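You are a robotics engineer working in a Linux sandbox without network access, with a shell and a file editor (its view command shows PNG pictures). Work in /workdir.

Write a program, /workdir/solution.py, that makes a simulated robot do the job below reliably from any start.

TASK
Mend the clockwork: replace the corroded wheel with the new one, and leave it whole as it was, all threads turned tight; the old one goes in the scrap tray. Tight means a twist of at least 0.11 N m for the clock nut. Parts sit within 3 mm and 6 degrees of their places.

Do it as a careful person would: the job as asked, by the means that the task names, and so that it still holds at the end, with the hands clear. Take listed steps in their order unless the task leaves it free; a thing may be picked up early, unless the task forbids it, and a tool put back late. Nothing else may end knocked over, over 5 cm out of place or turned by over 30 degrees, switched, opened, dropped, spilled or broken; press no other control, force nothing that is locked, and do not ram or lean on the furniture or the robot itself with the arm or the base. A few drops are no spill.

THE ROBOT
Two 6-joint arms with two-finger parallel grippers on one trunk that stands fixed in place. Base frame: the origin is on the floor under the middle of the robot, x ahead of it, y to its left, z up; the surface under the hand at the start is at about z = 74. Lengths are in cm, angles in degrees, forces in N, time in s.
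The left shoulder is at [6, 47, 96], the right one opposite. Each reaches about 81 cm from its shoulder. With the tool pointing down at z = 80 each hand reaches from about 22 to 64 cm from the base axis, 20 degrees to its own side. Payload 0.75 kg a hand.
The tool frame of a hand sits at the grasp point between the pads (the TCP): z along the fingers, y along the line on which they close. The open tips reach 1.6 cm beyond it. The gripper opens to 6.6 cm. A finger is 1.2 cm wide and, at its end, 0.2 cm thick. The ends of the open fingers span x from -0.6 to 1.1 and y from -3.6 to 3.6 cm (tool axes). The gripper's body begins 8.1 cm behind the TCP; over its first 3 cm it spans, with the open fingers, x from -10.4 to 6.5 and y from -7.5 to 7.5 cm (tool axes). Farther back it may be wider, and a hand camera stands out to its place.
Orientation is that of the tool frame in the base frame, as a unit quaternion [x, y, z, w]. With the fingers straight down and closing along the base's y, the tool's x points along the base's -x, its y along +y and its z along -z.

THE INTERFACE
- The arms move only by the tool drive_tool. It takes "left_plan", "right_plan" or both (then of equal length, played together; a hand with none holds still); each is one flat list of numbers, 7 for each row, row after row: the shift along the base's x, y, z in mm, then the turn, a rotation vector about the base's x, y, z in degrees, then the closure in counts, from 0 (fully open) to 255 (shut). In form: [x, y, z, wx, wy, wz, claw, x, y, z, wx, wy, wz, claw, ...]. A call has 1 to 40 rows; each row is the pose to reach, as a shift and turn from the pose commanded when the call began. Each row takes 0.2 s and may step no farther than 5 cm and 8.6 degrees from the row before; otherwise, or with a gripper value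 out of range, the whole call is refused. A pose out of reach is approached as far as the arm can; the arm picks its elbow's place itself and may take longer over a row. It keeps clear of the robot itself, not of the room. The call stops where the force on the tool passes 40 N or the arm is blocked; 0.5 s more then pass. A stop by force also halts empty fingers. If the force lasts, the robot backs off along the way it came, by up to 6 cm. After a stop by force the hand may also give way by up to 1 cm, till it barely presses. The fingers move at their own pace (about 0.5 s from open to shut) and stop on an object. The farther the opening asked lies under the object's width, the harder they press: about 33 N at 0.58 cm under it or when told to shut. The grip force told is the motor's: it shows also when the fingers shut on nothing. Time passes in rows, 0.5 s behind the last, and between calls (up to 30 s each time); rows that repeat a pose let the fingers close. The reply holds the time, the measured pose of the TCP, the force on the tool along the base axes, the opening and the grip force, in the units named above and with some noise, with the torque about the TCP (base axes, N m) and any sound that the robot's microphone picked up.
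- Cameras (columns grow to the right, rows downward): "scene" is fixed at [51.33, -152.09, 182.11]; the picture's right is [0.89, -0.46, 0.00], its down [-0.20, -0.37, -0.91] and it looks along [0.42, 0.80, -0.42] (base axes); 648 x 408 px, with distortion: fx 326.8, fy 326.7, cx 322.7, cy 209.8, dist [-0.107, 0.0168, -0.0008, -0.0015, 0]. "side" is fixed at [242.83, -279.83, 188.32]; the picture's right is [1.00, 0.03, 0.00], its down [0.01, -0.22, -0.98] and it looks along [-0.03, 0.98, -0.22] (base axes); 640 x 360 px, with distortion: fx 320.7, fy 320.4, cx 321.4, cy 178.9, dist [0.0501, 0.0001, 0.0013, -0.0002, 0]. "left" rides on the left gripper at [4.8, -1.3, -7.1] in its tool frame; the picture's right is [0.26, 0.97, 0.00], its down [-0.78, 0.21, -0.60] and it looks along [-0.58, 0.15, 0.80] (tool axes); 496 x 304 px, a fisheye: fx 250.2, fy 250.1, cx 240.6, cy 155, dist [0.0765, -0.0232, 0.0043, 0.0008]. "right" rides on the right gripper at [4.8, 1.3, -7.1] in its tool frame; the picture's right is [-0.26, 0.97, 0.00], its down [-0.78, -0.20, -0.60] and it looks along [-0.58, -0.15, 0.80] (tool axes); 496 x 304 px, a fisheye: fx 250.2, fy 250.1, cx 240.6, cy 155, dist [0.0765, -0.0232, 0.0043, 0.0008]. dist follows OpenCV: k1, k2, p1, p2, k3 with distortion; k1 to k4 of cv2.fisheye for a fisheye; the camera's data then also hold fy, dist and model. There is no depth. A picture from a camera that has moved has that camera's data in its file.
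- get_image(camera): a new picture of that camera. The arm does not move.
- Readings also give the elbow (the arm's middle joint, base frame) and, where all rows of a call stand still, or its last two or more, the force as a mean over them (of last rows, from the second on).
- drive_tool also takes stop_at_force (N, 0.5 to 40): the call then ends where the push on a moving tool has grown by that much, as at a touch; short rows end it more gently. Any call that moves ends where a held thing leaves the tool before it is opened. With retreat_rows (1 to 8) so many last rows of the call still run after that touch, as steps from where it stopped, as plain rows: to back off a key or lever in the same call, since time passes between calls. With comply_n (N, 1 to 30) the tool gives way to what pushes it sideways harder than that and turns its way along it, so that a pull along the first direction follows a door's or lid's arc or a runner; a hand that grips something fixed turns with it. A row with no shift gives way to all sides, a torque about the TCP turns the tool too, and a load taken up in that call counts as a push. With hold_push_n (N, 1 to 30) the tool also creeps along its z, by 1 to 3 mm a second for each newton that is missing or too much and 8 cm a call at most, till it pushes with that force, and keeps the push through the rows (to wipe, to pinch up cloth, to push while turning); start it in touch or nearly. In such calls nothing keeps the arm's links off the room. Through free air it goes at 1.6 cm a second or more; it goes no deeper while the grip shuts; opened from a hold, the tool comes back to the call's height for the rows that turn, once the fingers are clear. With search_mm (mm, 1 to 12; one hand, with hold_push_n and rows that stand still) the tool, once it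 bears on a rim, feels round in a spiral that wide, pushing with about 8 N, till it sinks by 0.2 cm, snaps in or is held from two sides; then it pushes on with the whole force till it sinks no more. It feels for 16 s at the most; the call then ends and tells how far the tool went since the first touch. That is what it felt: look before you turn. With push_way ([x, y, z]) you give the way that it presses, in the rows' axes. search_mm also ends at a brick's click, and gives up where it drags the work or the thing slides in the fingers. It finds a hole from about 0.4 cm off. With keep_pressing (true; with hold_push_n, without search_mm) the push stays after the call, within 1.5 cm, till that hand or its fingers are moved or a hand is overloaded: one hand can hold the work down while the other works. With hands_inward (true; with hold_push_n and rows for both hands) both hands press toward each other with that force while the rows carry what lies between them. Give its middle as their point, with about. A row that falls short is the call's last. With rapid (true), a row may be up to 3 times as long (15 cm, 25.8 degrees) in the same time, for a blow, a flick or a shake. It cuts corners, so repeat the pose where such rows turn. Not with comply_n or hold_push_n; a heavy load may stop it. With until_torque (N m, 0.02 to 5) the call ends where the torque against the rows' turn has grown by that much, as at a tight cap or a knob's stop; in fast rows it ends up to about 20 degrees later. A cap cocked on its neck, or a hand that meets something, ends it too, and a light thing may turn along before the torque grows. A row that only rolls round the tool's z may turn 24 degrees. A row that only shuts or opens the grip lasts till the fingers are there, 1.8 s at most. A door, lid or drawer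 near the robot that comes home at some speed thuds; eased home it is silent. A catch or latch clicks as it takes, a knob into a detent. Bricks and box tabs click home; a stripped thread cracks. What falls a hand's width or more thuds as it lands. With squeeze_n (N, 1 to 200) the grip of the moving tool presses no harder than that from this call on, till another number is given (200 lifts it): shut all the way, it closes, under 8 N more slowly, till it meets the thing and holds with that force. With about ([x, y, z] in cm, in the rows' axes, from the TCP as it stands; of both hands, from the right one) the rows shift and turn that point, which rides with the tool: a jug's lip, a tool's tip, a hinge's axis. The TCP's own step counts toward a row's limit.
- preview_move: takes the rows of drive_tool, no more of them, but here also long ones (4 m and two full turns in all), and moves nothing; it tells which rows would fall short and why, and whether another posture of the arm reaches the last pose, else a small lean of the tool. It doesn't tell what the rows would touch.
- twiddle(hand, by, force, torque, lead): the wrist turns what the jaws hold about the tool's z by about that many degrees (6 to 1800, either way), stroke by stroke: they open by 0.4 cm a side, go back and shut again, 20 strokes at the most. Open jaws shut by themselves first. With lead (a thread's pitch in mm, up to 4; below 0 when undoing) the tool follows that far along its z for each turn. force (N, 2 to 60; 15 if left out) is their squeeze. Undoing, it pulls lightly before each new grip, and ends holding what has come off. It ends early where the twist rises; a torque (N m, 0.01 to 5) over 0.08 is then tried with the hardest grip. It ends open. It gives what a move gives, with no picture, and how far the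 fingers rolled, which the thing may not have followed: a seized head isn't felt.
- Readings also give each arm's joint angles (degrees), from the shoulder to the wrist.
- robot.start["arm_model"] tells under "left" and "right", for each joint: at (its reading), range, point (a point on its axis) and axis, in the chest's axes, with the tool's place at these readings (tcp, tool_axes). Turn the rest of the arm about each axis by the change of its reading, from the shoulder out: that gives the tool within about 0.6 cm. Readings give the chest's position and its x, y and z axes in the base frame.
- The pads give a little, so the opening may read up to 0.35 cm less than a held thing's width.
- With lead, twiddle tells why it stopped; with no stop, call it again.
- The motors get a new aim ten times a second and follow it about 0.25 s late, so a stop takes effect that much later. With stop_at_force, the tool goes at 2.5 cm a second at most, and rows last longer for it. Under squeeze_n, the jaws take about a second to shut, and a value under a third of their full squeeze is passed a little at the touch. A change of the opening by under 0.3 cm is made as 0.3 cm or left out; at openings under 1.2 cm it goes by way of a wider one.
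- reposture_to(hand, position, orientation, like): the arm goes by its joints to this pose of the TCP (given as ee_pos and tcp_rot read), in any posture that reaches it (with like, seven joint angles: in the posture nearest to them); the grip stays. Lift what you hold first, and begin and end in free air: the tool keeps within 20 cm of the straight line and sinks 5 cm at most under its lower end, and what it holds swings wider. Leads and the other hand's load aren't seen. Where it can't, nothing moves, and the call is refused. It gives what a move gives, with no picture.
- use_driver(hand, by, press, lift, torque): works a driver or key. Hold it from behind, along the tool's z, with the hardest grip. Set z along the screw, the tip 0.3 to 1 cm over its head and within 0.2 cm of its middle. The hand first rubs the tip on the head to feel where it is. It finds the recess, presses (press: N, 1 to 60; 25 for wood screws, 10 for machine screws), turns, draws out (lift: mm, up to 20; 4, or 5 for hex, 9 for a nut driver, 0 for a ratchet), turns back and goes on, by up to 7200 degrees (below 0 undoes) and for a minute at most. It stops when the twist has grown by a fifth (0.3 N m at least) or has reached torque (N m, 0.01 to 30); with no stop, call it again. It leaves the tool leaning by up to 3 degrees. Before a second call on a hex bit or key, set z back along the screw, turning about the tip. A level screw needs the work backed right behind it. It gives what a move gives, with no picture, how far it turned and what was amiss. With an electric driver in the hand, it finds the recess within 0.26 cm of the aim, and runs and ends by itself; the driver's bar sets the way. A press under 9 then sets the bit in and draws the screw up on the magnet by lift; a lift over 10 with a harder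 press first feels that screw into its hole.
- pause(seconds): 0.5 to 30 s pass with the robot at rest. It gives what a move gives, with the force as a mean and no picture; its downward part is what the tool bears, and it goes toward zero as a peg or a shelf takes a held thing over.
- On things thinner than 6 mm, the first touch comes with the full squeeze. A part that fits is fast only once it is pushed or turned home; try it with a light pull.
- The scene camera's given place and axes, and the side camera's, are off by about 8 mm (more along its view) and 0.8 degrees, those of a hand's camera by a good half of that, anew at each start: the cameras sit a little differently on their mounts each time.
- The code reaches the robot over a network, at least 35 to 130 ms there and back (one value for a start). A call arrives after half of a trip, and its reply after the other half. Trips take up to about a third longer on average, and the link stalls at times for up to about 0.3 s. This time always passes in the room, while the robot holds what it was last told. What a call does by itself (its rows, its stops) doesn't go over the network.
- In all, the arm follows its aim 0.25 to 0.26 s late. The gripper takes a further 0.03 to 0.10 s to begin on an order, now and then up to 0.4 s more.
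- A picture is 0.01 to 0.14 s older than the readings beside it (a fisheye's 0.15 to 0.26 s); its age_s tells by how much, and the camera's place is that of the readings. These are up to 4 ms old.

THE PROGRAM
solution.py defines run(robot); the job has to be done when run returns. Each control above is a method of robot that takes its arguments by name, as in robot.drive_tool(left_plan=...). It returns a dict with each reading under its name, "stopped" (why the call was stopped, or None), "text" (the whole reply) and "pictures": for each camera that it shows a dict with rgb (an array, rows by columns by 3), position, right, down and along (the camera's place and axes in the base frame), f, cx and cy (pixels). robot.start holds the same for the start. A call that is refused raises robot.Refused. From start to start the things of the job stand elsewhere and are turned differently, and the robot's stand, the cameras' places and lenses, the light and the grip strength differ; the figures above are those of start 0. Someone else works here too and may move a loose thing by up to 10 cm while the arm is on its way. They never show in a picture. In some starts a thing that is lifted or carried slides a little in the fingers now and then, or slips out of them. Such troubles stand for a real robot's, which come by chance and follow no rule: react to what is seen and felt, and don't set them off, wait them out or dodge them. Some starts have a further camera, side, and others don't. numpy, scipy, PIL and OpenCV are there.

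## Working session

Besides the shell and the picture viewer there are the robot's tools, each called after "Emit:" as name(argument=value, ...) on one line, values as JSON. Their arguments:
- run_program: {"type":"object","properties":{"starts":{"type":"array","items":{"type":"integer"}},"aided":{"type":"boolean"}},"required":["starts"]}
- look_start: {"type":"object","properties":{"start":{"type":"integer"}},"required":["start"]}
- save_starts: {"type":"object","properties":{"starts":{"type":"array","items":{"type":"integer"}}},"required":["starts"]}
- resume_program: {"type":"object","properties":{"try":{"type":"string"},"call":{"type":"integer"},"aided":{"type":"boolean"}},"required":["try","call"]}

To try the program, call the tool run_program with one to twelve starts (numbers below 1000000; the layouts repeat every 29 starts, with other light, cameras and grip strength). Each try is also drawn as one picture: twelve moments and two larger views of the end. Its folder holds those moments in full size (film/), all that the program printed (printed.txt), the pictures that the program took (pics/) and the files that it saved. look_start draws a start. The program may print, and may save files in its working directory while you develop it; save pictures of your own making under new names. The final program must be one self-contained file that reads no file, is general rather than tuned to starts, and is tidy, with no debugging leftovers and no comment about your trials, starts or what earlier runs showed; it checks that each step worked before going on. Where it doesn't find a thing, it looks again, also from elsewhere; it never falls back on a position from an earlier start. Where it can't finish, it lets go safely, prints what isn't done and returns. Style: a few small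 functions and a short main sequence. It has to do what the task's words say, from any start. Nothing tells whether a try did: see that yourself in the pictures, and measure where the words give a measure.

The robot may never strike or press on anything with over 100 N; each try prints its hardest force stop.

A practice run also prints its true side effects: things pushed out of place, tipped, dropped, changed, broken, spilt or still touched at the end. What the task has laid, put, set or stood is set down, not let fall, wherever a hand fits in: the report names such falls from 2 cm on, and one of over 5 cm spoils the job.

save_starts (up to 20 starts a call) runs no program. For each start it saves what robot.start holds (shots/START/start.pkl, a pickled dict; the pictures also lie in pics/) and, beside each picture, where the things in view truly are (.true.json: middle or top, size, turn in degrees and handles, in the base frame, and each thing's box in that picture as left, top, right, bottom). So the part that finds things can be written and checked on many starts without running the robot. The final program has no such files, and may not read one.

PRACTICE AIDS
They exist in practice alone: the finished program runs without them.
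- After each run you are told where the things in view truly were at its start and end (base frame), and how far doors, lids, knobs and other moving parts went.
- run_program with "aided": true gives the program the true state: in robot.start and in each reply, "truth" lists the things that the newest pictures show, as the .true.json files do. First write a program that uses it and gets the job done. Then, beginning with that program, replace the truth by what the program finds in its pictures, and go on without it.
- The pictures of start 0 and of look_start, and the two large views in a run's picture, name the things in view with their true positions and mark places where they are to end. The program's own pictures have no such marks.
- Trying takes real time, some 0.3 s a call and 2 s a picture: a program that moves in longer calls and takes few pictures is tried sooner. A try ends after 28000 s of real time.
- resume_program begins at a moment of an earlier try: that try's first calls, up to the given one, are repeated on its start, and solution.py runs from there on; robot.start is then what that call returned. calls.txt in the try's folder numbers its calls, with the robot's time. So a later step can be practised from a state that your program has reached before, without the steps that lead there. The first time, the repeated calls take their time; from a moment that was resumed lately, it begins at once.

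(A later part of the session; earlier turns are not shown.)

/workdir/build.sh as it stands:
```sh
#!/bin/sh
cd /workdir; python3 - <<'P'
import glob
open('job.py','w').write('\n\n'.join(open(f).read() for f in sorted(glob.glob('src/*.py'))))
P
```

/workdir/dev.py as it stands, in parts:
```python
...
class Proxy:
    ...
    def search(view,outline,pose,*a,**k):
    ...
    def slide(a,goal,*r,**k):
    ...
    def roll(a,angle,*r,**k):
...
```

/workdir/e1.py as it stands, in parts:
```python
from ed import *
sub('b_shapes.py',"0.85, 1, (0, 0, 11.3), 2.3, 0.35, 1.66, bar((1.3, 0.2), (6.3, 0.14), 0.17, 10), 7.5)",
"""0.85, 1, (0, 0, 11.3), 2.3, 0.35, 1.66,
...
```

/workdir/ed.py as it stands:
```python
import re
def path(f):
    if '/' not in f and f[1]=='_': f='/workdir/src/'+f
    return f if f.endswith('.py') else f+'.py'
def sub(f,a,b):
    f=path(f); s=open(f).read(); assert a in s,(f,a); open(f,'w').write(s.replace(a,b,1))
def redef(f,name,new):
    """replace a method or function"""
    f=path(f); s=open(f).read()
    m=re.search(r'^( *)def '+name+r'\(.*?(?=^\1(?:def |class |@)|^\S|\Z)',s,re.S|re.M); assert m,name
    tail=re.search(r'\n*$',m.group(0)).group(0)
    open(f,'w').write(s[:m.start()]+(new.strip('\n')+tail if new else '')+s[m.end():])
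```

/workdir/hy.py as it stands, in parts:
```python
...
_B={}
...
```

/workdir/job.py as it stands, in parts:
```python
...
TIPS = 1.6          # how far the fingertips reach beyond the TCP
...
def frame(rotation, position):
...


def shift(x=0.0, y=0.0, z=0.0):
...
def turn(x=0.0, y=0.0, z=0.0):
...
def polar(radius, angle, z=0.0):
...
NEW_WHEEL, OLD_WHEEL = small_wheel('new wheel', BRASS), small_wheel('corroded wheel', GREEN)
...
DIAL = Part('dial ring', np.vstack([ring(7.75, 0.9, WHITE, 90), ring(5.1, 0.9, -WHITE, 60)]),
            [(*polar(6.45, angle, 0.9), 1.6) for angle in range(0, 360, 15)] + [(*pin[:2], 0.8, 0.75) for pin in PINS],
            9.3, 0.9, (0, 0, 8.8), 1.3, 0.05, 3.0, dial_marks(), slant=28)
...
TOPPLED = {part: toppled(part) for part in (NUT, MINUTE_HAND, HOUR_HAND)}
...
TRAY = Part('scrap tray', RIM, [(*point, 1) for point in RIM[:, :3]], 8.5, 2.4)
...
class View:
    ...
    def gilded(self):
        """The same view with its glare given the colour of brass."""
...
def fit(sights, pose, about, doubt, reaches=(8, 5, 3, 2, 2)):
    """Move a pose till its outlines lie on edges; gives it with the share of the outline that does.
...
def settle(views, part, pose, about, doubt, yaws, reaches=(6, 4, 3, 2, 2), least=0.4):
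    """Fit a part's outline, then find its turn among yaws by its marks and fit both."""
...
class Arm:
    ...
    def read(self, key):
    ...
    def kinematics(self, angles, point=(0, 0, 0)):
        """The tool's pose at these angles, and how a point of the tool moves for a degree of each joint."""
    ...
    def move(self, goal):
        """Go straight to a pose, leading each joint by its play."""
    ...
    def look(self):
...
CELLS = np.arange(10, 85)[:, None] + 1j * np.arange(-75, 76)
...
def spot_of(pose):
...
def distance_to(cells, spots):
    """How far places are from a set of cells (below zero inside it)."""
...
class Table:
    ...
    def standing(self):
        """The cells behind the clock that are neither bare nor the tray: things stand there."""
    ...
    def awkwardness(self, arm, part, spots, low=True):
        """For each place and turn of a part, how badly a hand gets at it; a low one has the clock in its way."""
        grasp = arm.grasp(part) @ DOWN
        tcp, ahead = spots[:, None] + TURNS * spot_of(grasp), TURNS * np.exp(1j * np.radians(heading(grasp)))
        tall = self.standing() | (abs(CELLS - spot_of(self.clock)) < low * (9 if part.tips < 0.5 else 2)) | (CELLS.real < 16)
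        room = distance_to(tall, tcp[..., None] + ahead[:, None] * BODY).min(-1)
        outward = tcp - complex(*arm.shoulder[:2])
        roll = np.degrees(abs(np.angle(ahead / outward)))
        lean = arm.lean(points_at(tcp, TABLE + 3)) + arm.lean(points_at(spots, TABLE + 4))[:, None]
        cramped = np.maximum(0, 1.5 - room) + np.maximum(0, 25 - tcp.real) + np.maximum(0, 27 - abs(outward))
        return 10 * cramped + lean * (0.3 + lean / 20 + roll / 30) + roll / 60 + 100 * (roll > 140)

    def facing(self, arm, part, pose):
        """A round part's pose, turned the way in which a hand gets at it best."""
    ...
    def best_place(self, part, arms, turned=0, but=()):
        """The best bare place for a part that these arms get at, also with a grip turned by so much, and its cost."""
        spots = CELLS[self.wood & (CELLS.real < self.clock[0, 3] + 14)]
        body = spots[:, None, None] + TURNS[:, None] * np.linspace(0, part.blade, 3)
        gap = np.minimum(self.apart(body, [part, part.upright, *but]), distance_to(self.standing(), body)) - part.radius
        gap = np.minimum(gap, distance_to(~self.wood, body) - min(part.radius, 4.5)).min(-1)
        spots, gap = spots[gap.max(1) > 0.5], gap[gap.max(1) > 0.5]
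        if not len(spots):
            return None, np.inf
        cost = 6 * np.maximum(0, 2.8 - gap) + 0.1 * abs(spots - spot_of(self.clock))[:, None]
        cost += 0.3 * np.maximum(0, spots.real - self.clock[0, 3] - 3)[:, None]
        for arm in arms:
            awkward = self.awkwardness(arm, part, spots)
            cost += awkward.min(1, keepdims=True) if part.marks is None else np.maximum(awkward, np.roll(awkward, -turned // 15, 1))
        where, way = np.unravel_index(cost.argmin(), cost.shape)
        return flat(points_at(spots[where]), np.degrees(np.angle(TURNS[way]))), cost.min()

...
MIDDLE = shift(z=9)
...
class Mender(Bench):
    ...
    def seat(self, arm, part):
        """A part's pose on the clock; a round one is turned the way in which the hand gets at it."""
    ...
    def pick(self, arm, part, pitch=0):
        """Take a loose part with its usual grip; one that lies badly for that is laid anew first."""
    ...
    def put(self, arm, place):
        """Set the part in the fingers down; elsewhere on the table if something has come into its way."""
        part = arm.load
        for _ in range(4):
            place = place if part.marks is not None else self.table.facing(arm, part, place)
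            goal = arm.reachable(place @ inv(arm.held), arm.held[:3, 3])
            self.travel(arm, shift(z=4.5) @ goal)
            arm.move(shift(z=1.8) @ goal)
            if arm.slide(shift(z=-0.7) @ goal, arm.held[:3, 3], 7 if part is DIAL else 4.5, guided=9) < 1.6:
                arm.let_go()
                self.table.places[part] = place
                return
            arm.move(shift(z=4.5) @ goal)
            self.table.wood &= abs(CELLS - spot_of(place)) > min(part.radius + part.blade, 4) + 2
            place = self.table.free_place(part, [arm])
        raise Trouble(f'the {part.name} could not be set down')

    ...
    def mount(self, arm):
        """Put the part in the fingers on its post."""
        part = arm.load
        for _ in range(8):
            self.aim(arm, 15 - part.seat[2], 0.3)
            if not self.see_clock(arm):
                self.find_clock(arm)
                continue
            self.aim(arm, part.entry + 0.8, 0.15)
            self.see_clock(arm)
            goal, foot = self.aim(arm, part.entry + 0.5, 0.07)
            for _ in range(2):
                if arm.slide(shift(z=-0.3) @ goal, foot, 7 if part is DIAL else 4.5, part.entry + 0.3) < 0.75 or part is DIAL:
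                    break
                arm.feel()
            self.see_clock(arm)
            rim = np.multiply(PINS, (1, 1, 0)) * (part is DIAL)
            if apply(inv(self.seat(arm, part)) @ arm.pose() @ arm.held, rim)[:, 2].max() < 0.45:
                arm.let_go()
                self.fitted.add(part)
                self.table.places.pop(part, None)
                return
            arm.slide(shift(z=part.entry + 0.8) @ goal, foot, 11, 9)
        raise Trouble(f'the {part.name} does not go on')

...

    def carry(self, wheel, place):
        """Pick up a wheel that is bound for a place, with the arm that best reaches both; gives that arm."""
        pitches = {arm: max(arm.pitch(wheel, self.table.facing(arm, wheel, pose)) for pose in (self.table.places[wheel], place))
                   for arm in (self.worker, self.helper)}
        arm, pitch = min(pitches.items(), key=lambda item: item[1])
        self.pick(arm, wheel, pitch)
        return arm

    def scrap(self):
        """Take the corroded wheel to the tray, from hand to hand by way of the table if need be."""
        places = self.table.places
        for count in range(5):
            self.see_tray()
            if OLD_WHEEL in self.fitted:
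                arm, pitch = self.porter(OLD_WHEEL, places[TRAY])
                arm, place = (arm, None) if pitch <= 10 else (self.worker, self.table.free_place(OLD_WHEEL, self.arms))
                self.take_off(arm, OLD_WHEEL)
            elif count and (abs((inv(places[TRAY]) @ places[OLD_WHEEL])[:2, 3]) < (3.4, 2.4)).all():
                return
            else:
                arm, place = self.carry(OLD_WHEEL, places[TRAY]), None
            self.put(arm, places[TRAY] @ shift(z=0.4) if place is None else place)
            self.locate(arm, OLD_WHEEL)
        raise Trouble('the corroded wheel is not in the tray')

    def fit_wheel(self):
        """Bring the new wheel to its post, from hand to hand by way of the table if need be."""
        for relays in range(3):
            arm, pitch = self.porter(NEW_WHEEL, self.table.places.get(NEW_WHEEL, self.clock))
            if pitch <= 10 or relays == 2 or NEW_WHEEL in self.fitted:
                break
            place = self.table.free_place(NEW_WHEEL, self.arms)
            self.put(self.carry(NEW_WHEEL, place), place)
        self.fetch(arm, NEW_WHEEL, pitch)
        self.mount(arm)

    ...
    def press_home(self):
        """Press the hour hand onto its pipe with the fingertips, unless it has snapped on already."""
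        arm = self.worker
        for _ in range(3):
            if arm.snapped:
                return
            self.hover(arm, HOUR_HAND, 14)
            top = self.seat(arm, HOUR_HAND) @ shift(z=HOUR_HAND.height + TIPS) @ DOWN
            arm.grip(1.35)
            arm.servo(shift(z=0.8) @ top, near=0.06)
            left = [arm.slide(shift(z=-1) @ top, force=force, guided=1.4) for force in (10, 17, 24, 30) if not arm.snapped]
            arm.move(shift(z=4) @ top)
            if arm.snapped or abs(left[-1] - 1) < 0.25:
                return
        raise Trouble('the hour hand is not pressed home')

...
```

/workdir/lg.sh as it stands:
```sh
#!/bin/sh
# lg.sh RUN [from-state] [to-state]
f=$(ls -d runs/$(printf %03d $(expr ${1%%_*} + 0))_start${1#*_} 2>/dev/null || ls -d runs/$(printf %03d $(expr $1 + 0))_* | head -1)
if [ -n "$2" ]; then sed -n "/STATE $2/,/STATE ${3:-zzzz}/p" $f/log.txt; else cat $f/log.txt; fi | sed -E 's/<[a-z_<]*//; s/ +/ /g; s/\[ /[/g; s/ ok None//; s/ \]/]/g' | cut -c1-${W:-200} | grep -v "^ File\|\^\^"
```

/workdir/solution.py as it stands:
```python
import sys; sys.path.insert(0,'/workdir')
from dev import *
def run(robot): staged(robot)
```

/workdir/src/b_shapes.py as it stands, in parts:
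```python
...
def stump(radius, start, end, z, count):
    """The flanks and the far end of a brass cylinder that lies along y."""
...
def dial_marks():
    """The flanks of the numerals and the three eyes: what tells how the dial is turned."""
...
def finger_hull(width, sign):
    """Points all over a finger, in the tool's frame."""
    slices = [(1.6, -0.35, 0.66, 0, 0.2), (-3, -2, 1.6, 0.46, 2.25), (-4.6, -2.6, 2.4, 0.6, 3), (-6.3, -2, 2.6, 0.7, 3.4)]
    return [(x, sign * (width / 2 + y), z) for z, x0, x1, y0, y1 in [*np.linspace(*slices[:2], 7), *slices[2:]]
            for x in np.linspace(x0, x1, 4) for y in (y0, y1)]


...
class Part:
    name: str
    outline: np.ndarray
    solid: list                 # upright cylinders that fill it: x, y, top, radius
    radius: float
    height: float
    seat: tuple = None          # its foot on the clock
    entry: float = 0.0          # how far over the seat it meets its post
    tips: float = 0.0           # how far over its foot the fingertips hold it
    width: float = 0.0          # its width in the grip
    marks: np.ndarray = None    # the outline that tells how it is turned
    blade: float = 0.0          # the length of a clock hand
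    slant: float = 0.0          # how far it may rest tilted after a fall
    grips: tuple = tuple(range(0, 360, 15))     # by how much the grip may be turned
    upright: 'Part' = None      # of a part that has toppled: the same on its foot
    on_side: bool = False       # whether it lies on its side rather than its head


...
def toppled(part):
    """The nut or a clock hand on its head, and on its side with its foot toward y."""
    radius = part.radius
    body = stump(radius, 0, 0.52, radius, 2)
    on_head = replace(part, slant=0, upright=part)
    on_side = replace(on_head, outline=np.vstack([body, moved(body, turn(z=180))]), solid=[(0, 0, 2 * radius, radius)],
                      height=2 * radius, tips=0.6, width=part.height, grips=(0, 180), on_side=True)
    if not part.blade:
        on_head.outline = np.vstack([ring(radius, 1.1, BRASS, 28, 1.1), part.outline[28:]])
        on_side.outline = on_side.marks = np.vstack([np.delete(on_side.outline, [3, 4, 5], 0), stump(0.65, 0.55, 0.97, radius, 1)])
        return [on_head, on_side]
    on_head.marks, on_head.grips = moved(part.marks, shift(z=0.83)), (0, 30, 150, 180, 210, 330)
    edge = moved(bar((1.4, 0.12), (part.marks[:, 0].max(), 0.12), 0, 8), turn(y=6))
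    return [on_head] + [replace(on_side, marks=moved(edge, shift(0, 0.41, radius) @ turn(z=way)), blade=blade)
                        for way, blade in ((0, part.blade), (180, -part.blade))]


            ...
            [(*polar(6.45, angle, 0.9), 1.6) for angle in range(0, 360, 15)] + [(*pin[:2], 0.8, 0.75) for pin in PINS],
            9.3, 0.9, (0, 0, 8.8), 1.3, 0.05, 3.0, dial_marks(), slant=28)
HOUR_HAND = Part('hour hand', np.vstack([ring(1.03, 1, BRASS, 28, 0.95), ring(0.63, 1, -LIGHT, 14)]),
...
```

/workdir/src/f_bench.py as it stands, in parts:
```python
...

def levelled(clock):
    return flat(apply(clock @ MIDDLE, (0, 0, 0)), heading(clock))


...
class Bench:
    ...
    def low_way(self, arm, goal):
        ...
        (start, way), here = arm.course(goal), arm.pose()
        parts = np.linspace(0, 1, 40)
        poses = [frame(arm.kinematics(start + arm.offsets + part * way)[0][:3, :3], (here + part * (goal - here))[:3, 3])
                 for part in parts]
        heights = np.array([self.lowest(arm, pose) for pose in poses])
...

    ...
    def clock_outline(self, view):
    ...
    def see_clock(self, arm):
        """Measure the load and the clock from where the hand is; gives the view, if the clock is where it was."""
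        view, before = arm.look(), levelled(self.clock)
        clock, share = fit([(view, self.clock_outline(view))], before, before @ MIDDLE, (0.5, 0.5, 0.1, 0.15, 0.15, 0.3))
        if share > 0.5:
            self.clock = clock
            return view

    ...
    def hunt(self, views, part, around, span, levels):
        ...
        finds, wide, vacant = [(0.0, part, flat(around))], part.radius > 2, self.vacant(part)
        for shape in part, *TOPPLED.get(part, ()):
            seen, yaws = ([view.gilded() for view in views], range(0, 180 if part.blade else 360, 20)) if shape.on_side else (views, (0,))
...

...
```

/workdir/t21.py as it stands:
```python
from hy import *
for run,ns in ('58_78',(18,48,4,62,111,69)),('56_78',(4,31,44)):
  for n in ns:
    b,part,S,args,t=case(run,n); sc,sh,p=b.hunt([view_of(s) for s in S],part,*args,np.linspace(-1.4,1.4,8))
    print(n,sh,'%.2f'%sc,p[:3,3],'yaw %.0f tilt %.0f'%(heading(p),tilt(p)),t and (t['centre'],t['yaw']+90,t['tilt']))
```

View /workdir/runs/060_start96/film.png

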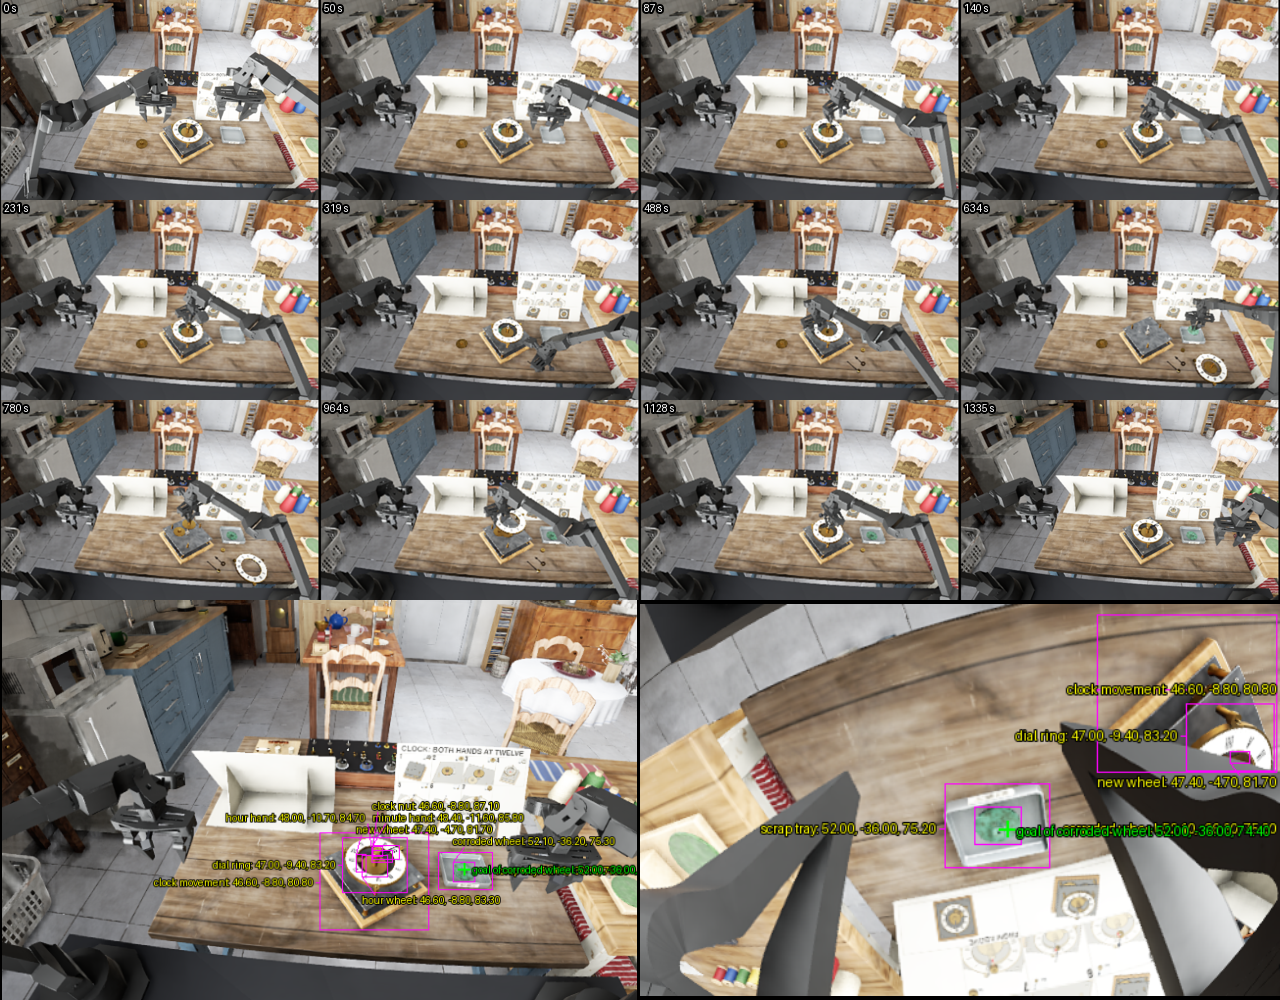

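```bash
cd /workdir && python3 - <<'E'
from ed import *
sub('b_shapes','''    slices = [(1.6, -0.35, 0.66, 0, 0.2), (-3, -2, 1.6, 0.46, 2.25), (-4.6, -2.6, 2.4, 0.6, 3), (-6.3, -2, 2.6, 0.7, 3.4)]
    return [(x, sign * (width / 2 + y), z) for z, x0, x1, y0, y1 in [*np.linspace(*slices[:2], 7), *slices[2:]]
            for x in np.linspace(x0, x1, 4) for y in (y0, y1)]''','''    slices = [*np.linspace((TIPS, -0.35, 0.66, 0, 0.2), (-3, -2, 1.6, 0.46, 2.25), 7),
              (-4.6, -2.6, 2.4, 0.6, 3), (-6.3, -2, 2.6, 0.7, 3.4)]
    return [(x, sign * (width / 2 + y), z) for z, *xs, y0, y1 in slices for x in np.linspace(*xs, 4) for y in (y0, y1)]''')
sub('b_shapes','''        on_side.outline = on_side.marks = np.vstack([np.delete(on_side.outline, [3, 4, 5], 0), stump(0.65, 0.55, 0.97, radius, 1)])''','''        head, collar = np.delete(on_side.outline, [3, 4, 5], 0), stump(0.65, 0.55, 0.97, radius, 1)
        on_side.outline = on_side.marks = np.vstack([head, collar])''')
sub('e_table','''        tall = self.standing() | (abs(CELLS - spot_of(self.clock)) < low * (9 if part.tips < 0.5 else 2)) | (CELLS.real < 16)
        room = distance_to(tall, tcp''','''        clock = abs(CELLS - spot_of(self.clock)) < low * (9 if part.tips < 0.5 else 2)
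        room = distance_to(self.standing() | clock | TRUNK, tcp''')
sub('e_table',"TURNS = ","TRUNK = CELLS.real < 16\nTURNS = ")
sub('e_table','''            cost += awkward.min(1, keepdims=True) if part.marks is None else np.maximum(awkward, np.roll(awkward, -turned // 15, 1))''','''            both = np.maximum(awkward, np.roll(awkward, -turned // 15, 1))
            cost += awkward.min(1, keepdims=True) if part.marks is None else both''')
sub('f_bench','''        parts = np.linspace(0, 1, 40)
        poses = [frame(arm.kinematics(start + arm.offsets + part * way)[0][:3, :3], (here + part * (goal - here))[:3, 3])
                 for part in parts]''','''        poses = [frame(arm.kinematics(start + arm.offsets + t * way)[0][:3, :3], (here + t * (goal - here))[:3, 3])
                 for t in np.linspace(0, 1, 40)]''')
sub('f_bench','''        view, before = arm.look(), levelled(self.clock)
        clock, share = fit([(view, self.clock_outline(view))], before, before @ MIDDLE, (0.5, 0.5, 0.1, 0.15, 0.15, 0.3))''','''        view, before, doubt = arm.look(), levelled(self.clock), (0.5, 0.5, 0.1, 0.15, 0.15, 0.3)
        clock, share = fit([(view, self.clock_outline(view))], before, before @ MIDDLE, doubt)''')
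redef('f_bench','hunt','''
    def matches(self, views, shape, around, span, levels):
        """The likeliest poses of one shape of a part, near a place and at these levels over it, with their scores."""
        wide, vacant, yaws = shape.radius > 2, self.vacant(shape), (0,)
        if shape.on_side:
            views, yaws = [view.gilded() for view in views], range(0, 180 if shape.blade else 360, 20)
        leans = [np.eye(4)] + [turn(*polar(shape.slant, way)) for way in range(0, 360, 45) if shape.slant]
        sketch, step = shape.outline[::len(shape.outline) // 60 + 1], np.clip(shape.radius / 4, 0.3, 0.9)
        guesses = [search(views, sketch, shift(*around) @ shift(z=z) @ lean, span, step, yaws, vacant)
                   for z in levels for lean in leans]
        outline = shape.outline if wide or shape.marks is None else np.vstack([shape.outline, shape.marks])
        for guess, _ in sorted(guesses, key=lambda found: -found[1])[:8]:
            pose, share = settle(views, shape, guess, guess, (1, 1, 1, 10, 10, 10), range(360),
                                 (12, 8, 6) * wide + (4, 3, 2, 2), 0.18 if wide else 0.3)
            yield share * search(views, outline, pose, 0, 0.15, allowed=vacant)[1], shape, pose

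    def hunt(self, views, part, around, span, levels):
        """The best match for a part, upright, tilted or toppled: its score, shape and pose."""
        finds = [found for shape in shapes(part) for found in self.matches(views, shape, around, span, levels)]
        return max(finds, key=lambda found: found[0])
''')
sub('f_bench',"for shape in part, *TOPPLED.get(part, ()):","for shape in shapes(part):")
sub('f_bench',"def levelled(","def shapes(part):\n    return [part, *TOPPLED.get(part, ())]\n\n\ndef levelled(")
sub('g_work','''                if arm.slide(shift(z=-0.3) @ goal, foot, 7 if part is DIAL else 4.5, part.entry + 0.3) < 0.75 or part is DIAL:''','''                if arm.slide(shift(z=-0.3) @ goal, foot, part.touch, part.entry + 0.3) < 0.75 or part is DIAL:''')
sub('g_work',"arm.held[:3, 3], 7 if part is DIAL else 4.5, guided=9)","arm.held[:3, 3], part.touch, guided=9)")
sub('b_shapes',"    slant: float = 0.0 ","    touch: float = 4.5          # the force, in N, by which it is felt to bear on something\n    slant: float = 0.0 ")
sub('b_shapes',"dial_marks(), slant=28)","dial_marks(), touch=7, slant=28)")
redef('g_work','porter','''
    def porter(self, wheel, *places):
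        """The arm that best reaches a wheel at all these places (None: on its post), and the pitch it needs."""
        def pitch(arm):
            poses = [self.seat(arm, wheel) if at is None else self.table.facing(arm, wheel, at) for at in places]
            return max(arm.pitch(wheel, pose) for pose in poses)

        arm = min(self.worker, self.helper, key=pitch)
        return arm, pitch(arm)
''')
redef('g_work','carry','''
    def carry(self, wheel, place):
        """Pick up a wheel that is bound for a place, with the arm that best reaches both; gives that arm."""
        arm, pitch = self.porter(wheel, self.table.places[wheel], place)
        self.pick(arm, wheel, pitch)
        return arm
''')
sub('g_work',"self.porter(OLD_WHEEL, places[TRAY])","self.porter(OLD_WHEEL, None, places[TRAY])")
sub('g_work',"self.porter(NEW_WHEEL, self.table.places.get(NEW_WHEEL, self.clock))","self.porter(NEW_WHEEL, None, self.table.places.get(NEW_WHEEL))")
sub('g_work','''            left = [arm.slide(shift(z=-1) @ top, force=force, guided=1.4) for force in (10, 17, 24, 30) if not arm.snapped]
            arm.move(shift(z=4) @ top)
            if arm.snapped or abs(left[-1] - 1) < 0.25:''','''            for force in 10, 17, 24, 30:
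                left = arm.slide(shift(z=-1) @ top, force=force, guided=1.4)
                if arm.snapped:
                    break
            arm.move(shift(z=4) @ top)
            if arm.snapped or abs(left - 1) < 0.25:''')
E
./build.sh; awk 'length>120{print FILENAME": "FNR": "$0}' src/*.py; python3 t21.py | head -3; for d in runs/060_start*; do echo -n "${d##*_}: "; grep -A1 "torque" $d/log.txt | tail -2 | tr '\n' ' ' | sed -E 's/ +/ /g' | cut -c1-330; echo; done
```

```text
18 clock nut#1 0.84 [ 41.44 -52.48  74.2 ] yaw -165 tilt 4 ([42.0, -52.8, 75.0], -76.0, 90)
48 clock nut#1 0.80 [ 41.39 -52.51  74.25] yaw -166 tilt 1 ([42.0, -52.8, 75.0], -76.0, 90)
4 clock nut#1 0.54 [ 41.61 -53.28  74.12] yaw 95 tilt 6 ([41.8, -53.3, 75.0], 185.0, 90)
start85:  >> drive_tool stopped in row 4 (right hand): the torque grew by the amount asked; the commanded pose is now the measured one roll 95 -> q6 -27.5 at [ 40.17 -10.38 88.13] F [0.7, 1.2, 0.2] T [0.01, 0.02, -0.25] 2.02 

start86:  >> drive_tool stopped in row 3 (left hand): the torque grew by the amount asked; the commanded pose is now the measured one roll 96 -> q6 -34.3 at [43.34 6.49 88.39] F [-4.1, 3.1, 0.7] T [-0.04, -0.09, -0.19] 2.02 

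start87:  >> drive_tool stopped in row 3 (right hand): the torque grew by the amount asked; the commanded pose is now the measured one roll 95 -> q6 -28.1 at [47.21 -4.36 88.43] F [5.4, 5.4, 4.2] T [-0.01, 0.17, -0.17] 2.02 

start88:  >> drive_tool stopped in row 4 (right hand): the torque grew by the amount asked; the commanded pose is now the measured one roll 95 -> q6 -26.1 at [41.46 -3.38 88.39] F [-2.7, -3.5, 0.0] T [0.1, 0.03, -0.07] 2.02 

start89:  >> drive_tool stopped in row 4 (left hand): the torque grew by the amount asked; the commanded pose is now the measured one roll 95 -> q6 -25.4 at [45.7 7.71 88.2 ] F [1.7, -0.5, 0.3] T [0.05, 0.04, -0.26] 1.99 

start90:  >> drive_tool stopped in row 4 (right hand): the torque grew by the amount asked; the commanded pose is now the measured one roll 95 -> q6 -22.7 at [43.38 -8.5 88.28] F [-0.2, -2.0, 0.0] T [0.03, -0.06, -0.19] 2.02 

start91:  >> drive_tool stopped in row 3 (left hand): the torque grew by the amount asked; the commanded pose is now the measured one roll 95 -> q6 -33.2 at [44.45 7.48 88.26] F [4.0, -2.9, 5.4] T [0.06, 0.05, -0.22] 2.04 

start92:  >> drive_tool stopped in row 3 (left hand): the torque grew by the amount asked; the commanded pose is now the measured one roll 95 -> q6 -42.9 at [46.13 9.59 88.24] F [1.1, -0.9, 1.7] T [-0.07, 0.02, -0.28] 2.01 

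start93:  >> drive_tool stopped in row 3 (right hand): the torque grew by the amount asked; the commanded pose is now the measured one roll 94 -> q6 -36.4 at [42.96 -7.89 88.34] F [0.3, 0.9, 1.4] T [-0.04, -0.16, -0.2] 2.02 

start94:  >> drive_tool stopped in row 5 (left hand): the torque grew by the amount asked; the commanded pose is now the measured one roll 95 -> q6 -14.4 at [47.78 8.2 88.23] F [-2.3, 4.0, -0.5] T [-0.03, -0.05, -0.2] 2.0 

start95:  >> drive_tool stopped in row 3 (right hand): the torque grew by the amount asked; the commanded pose is now the measured one roll 95 -> q6 -36.7 at [44.78 -8.48 88.27] F [-4.8, -4.4, -0.7] T [0.09, -0.21, -0.19] 2.0 

start96:  >> drive_tool stopped in row 4 (right hand): the torque grew by the amount asked; the commanded pose is now the measured one roll 95 -> q6 -22.1 at [46.9 -7.59 88.32] F [1.6, 3.2, 2.5] T [-0.02, 0.07, -0.2] 2.02 
```

```bash
cd /workdir && for s in 88 94 85; do echo == $s; W=150 ./lg.sh 60_$s rebuild_clock_nut "rebuild t" | grep "roll [0-9]\|>>" | sed -E 's/; the commanded.*//' | tail -7; done; python3 - <<'E'
import glob,re
out=[]
for f in sorted(glob.glob('/workdir/runs/0[456]*/log.txt')):
    L=open(f).read().split('\n'); idx=[i for i,l in enumerate(L) if 'torque grew' in l]
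    if idx and any('set_minute' in l for l in L):
        m=re.search(r'q6 (\S+).* T \[.*, (\S+)\]',L[idx[-1]+1]); out.append((float(m[2]),float(m[1]),f.split('/')[-2][1:].replace('start','')))
out.sort(reverse=True); print(len(out),out[:14],out[-4:])
E
```

```text
== 88
 roll 329 -> q6 165.0 at [41.38 -3.64 88.43] F [2.4, 2.1, -5.7] T [-0.05, 0.13, 0.08] 2.08
 roll 330 -> q6 164.4 at [41.39 -3.59 88.6] F [-0.8, -0.3, -0.3] T [0.1, 0.01, 0.03] 2.08
 roll 329 -> q6 165.0 at [41.46 -3.47 88.34] F [0.6, -2.1, -0.3] T [0.02, 0.16, 0.08] 2.04
 >> drive_tool stopped in row 13 (right hand): the torque grew by the amount asked
 roll 330 -> q6 58.6 at [41.27 -3.63 88.46] F [-5.6, -5.6, -1.0] T [0.13, -0.15, -0.16] 1.99
 >> drive_tool stopped in row 4 (right hand): the torque grew by the amount asked
 roll 95 -> q6 -26.1 at [41.46 -3.38 88.39] F [-2.7, -3.5, 0.0] T [0.1, 0.03, -0.07] 2.02
== 94
 roll 330 -> q6 164.4 at [47.39 8.41 88.64] F [2.9, -2.3, 5.5] T [0.13, 0.15, 0.04] 2.0
 roll 329 -> q6 164.6 at [47.39 8.42 88.57] F [4.5, -4.6, -0.2] T [0.11, -0.05, 0.06] 2.0
 roll 329 -> q6 164.6 at [47.46 8.38 88.37] F [-1.1, 0.9, 5.5] T [0.04, -0.07, 0.08] 2.0
 >> drive_tool stopped in row 14 (left hand): the torque grew by the amount asked
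 roll 330 -> q6 81.0 at [47.36 8.55 88.38] F [0.2, -0.1, 1.6] T [-0.13, -0.09, -0.2] 2.01
 >> drive_tool stopped in row 5 (left hand): the torque grew by the amount asked
 roll 95 -> q6 -14.4 at [47.78 8.2 88.23] F [-2.3, 4.0, -0.5] T [-0.03, -0.05, -0.2] 2.0
== 85
 roll 330 -> q6 164.5 at [40.14 -10.62 88.53] F [-4.3, -4.0, -0.2] T [-0.01, 0.06, 0.07] 2.0
 roll 330 -> q6 164.4 at [40.14 -10.58 88.55] F [1.1, 1.0, -3.3] T [0.1, 0.04, 0.06] 2.0
 roll 330 -> q6 164.5 at [40.17 -10.55 88.4] F [-3.5, -5.2, 0.6] T [-0.06, -0.03, 0.06] 2.0
 >> drive_tool stopped in row 13 (right hand): the torque grew by the amount asked
 roll 330 -> q6 68.3 at [40.03 -10.69 88.34] F [1.2, 1.7, 2.2] T [-0.06, 0.04, -0.17] 2.0
 >> drive_tool stopped in row 4 (right hand): the torque grew by the amount asked
 roll 95 -> q6 -27.5 at [40.17 -10.38 88.13] F [0.7, 1.2, 0.2] T [0.01, 0.02, -0.25] 2.02
39 [(-0.07, -26.1, '60_88'), (-0.09, 91.8, '50_55'), (-0.09, -17.9, '54_77'), (-0.09, -27.1, '53_71'), (-0.1, -25.6, '54_75'), (-0.1, -43.7, '50_56'), (-0.14, -24.6, '54_80'), (-0.16, -25.0, '53_76'), (-0.16, -27.3, '50_54'), (-0.17, -28.0, '53_84'), (-0.17, -28.1, '60_87'), (-0.17, -29.9, '53_70'), (-0.18, -20.4, '50_46'), (-0.18, -27.7, '49_1')] [(-0.25, -19.2, '50_48'), (-0.25, -27.5, '60_85'), (-0.26, -25.4, '60_89'), (-0.28, -42.9, '60_92')]
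```

```bash
cd /workdir && cp job.py solution.py && cp -r src old/src_061 && grep -n "^import\|^from\|open(\|print(" solution.py
```

```text
6:from collections import namedtuple
7:from contextlib import suppress
8:from copy import copy
9:from dataclasses import dataclass, replace
11:import cv2
12:import numpy as np
13:from numpy.linalg import inv, norm
14:from scipy.ndimage import binary_opening, distance_transform_edt, gaussian_filter1d, map_coordinates
15:from scipy.optimize import least_squares
16:from scipy.spatial.transform import Rotation
1526:        print('The clock is mended.')
1528:        print(f'Stopped: {trouble}. Not done: {"; ".join(left)}.')
```

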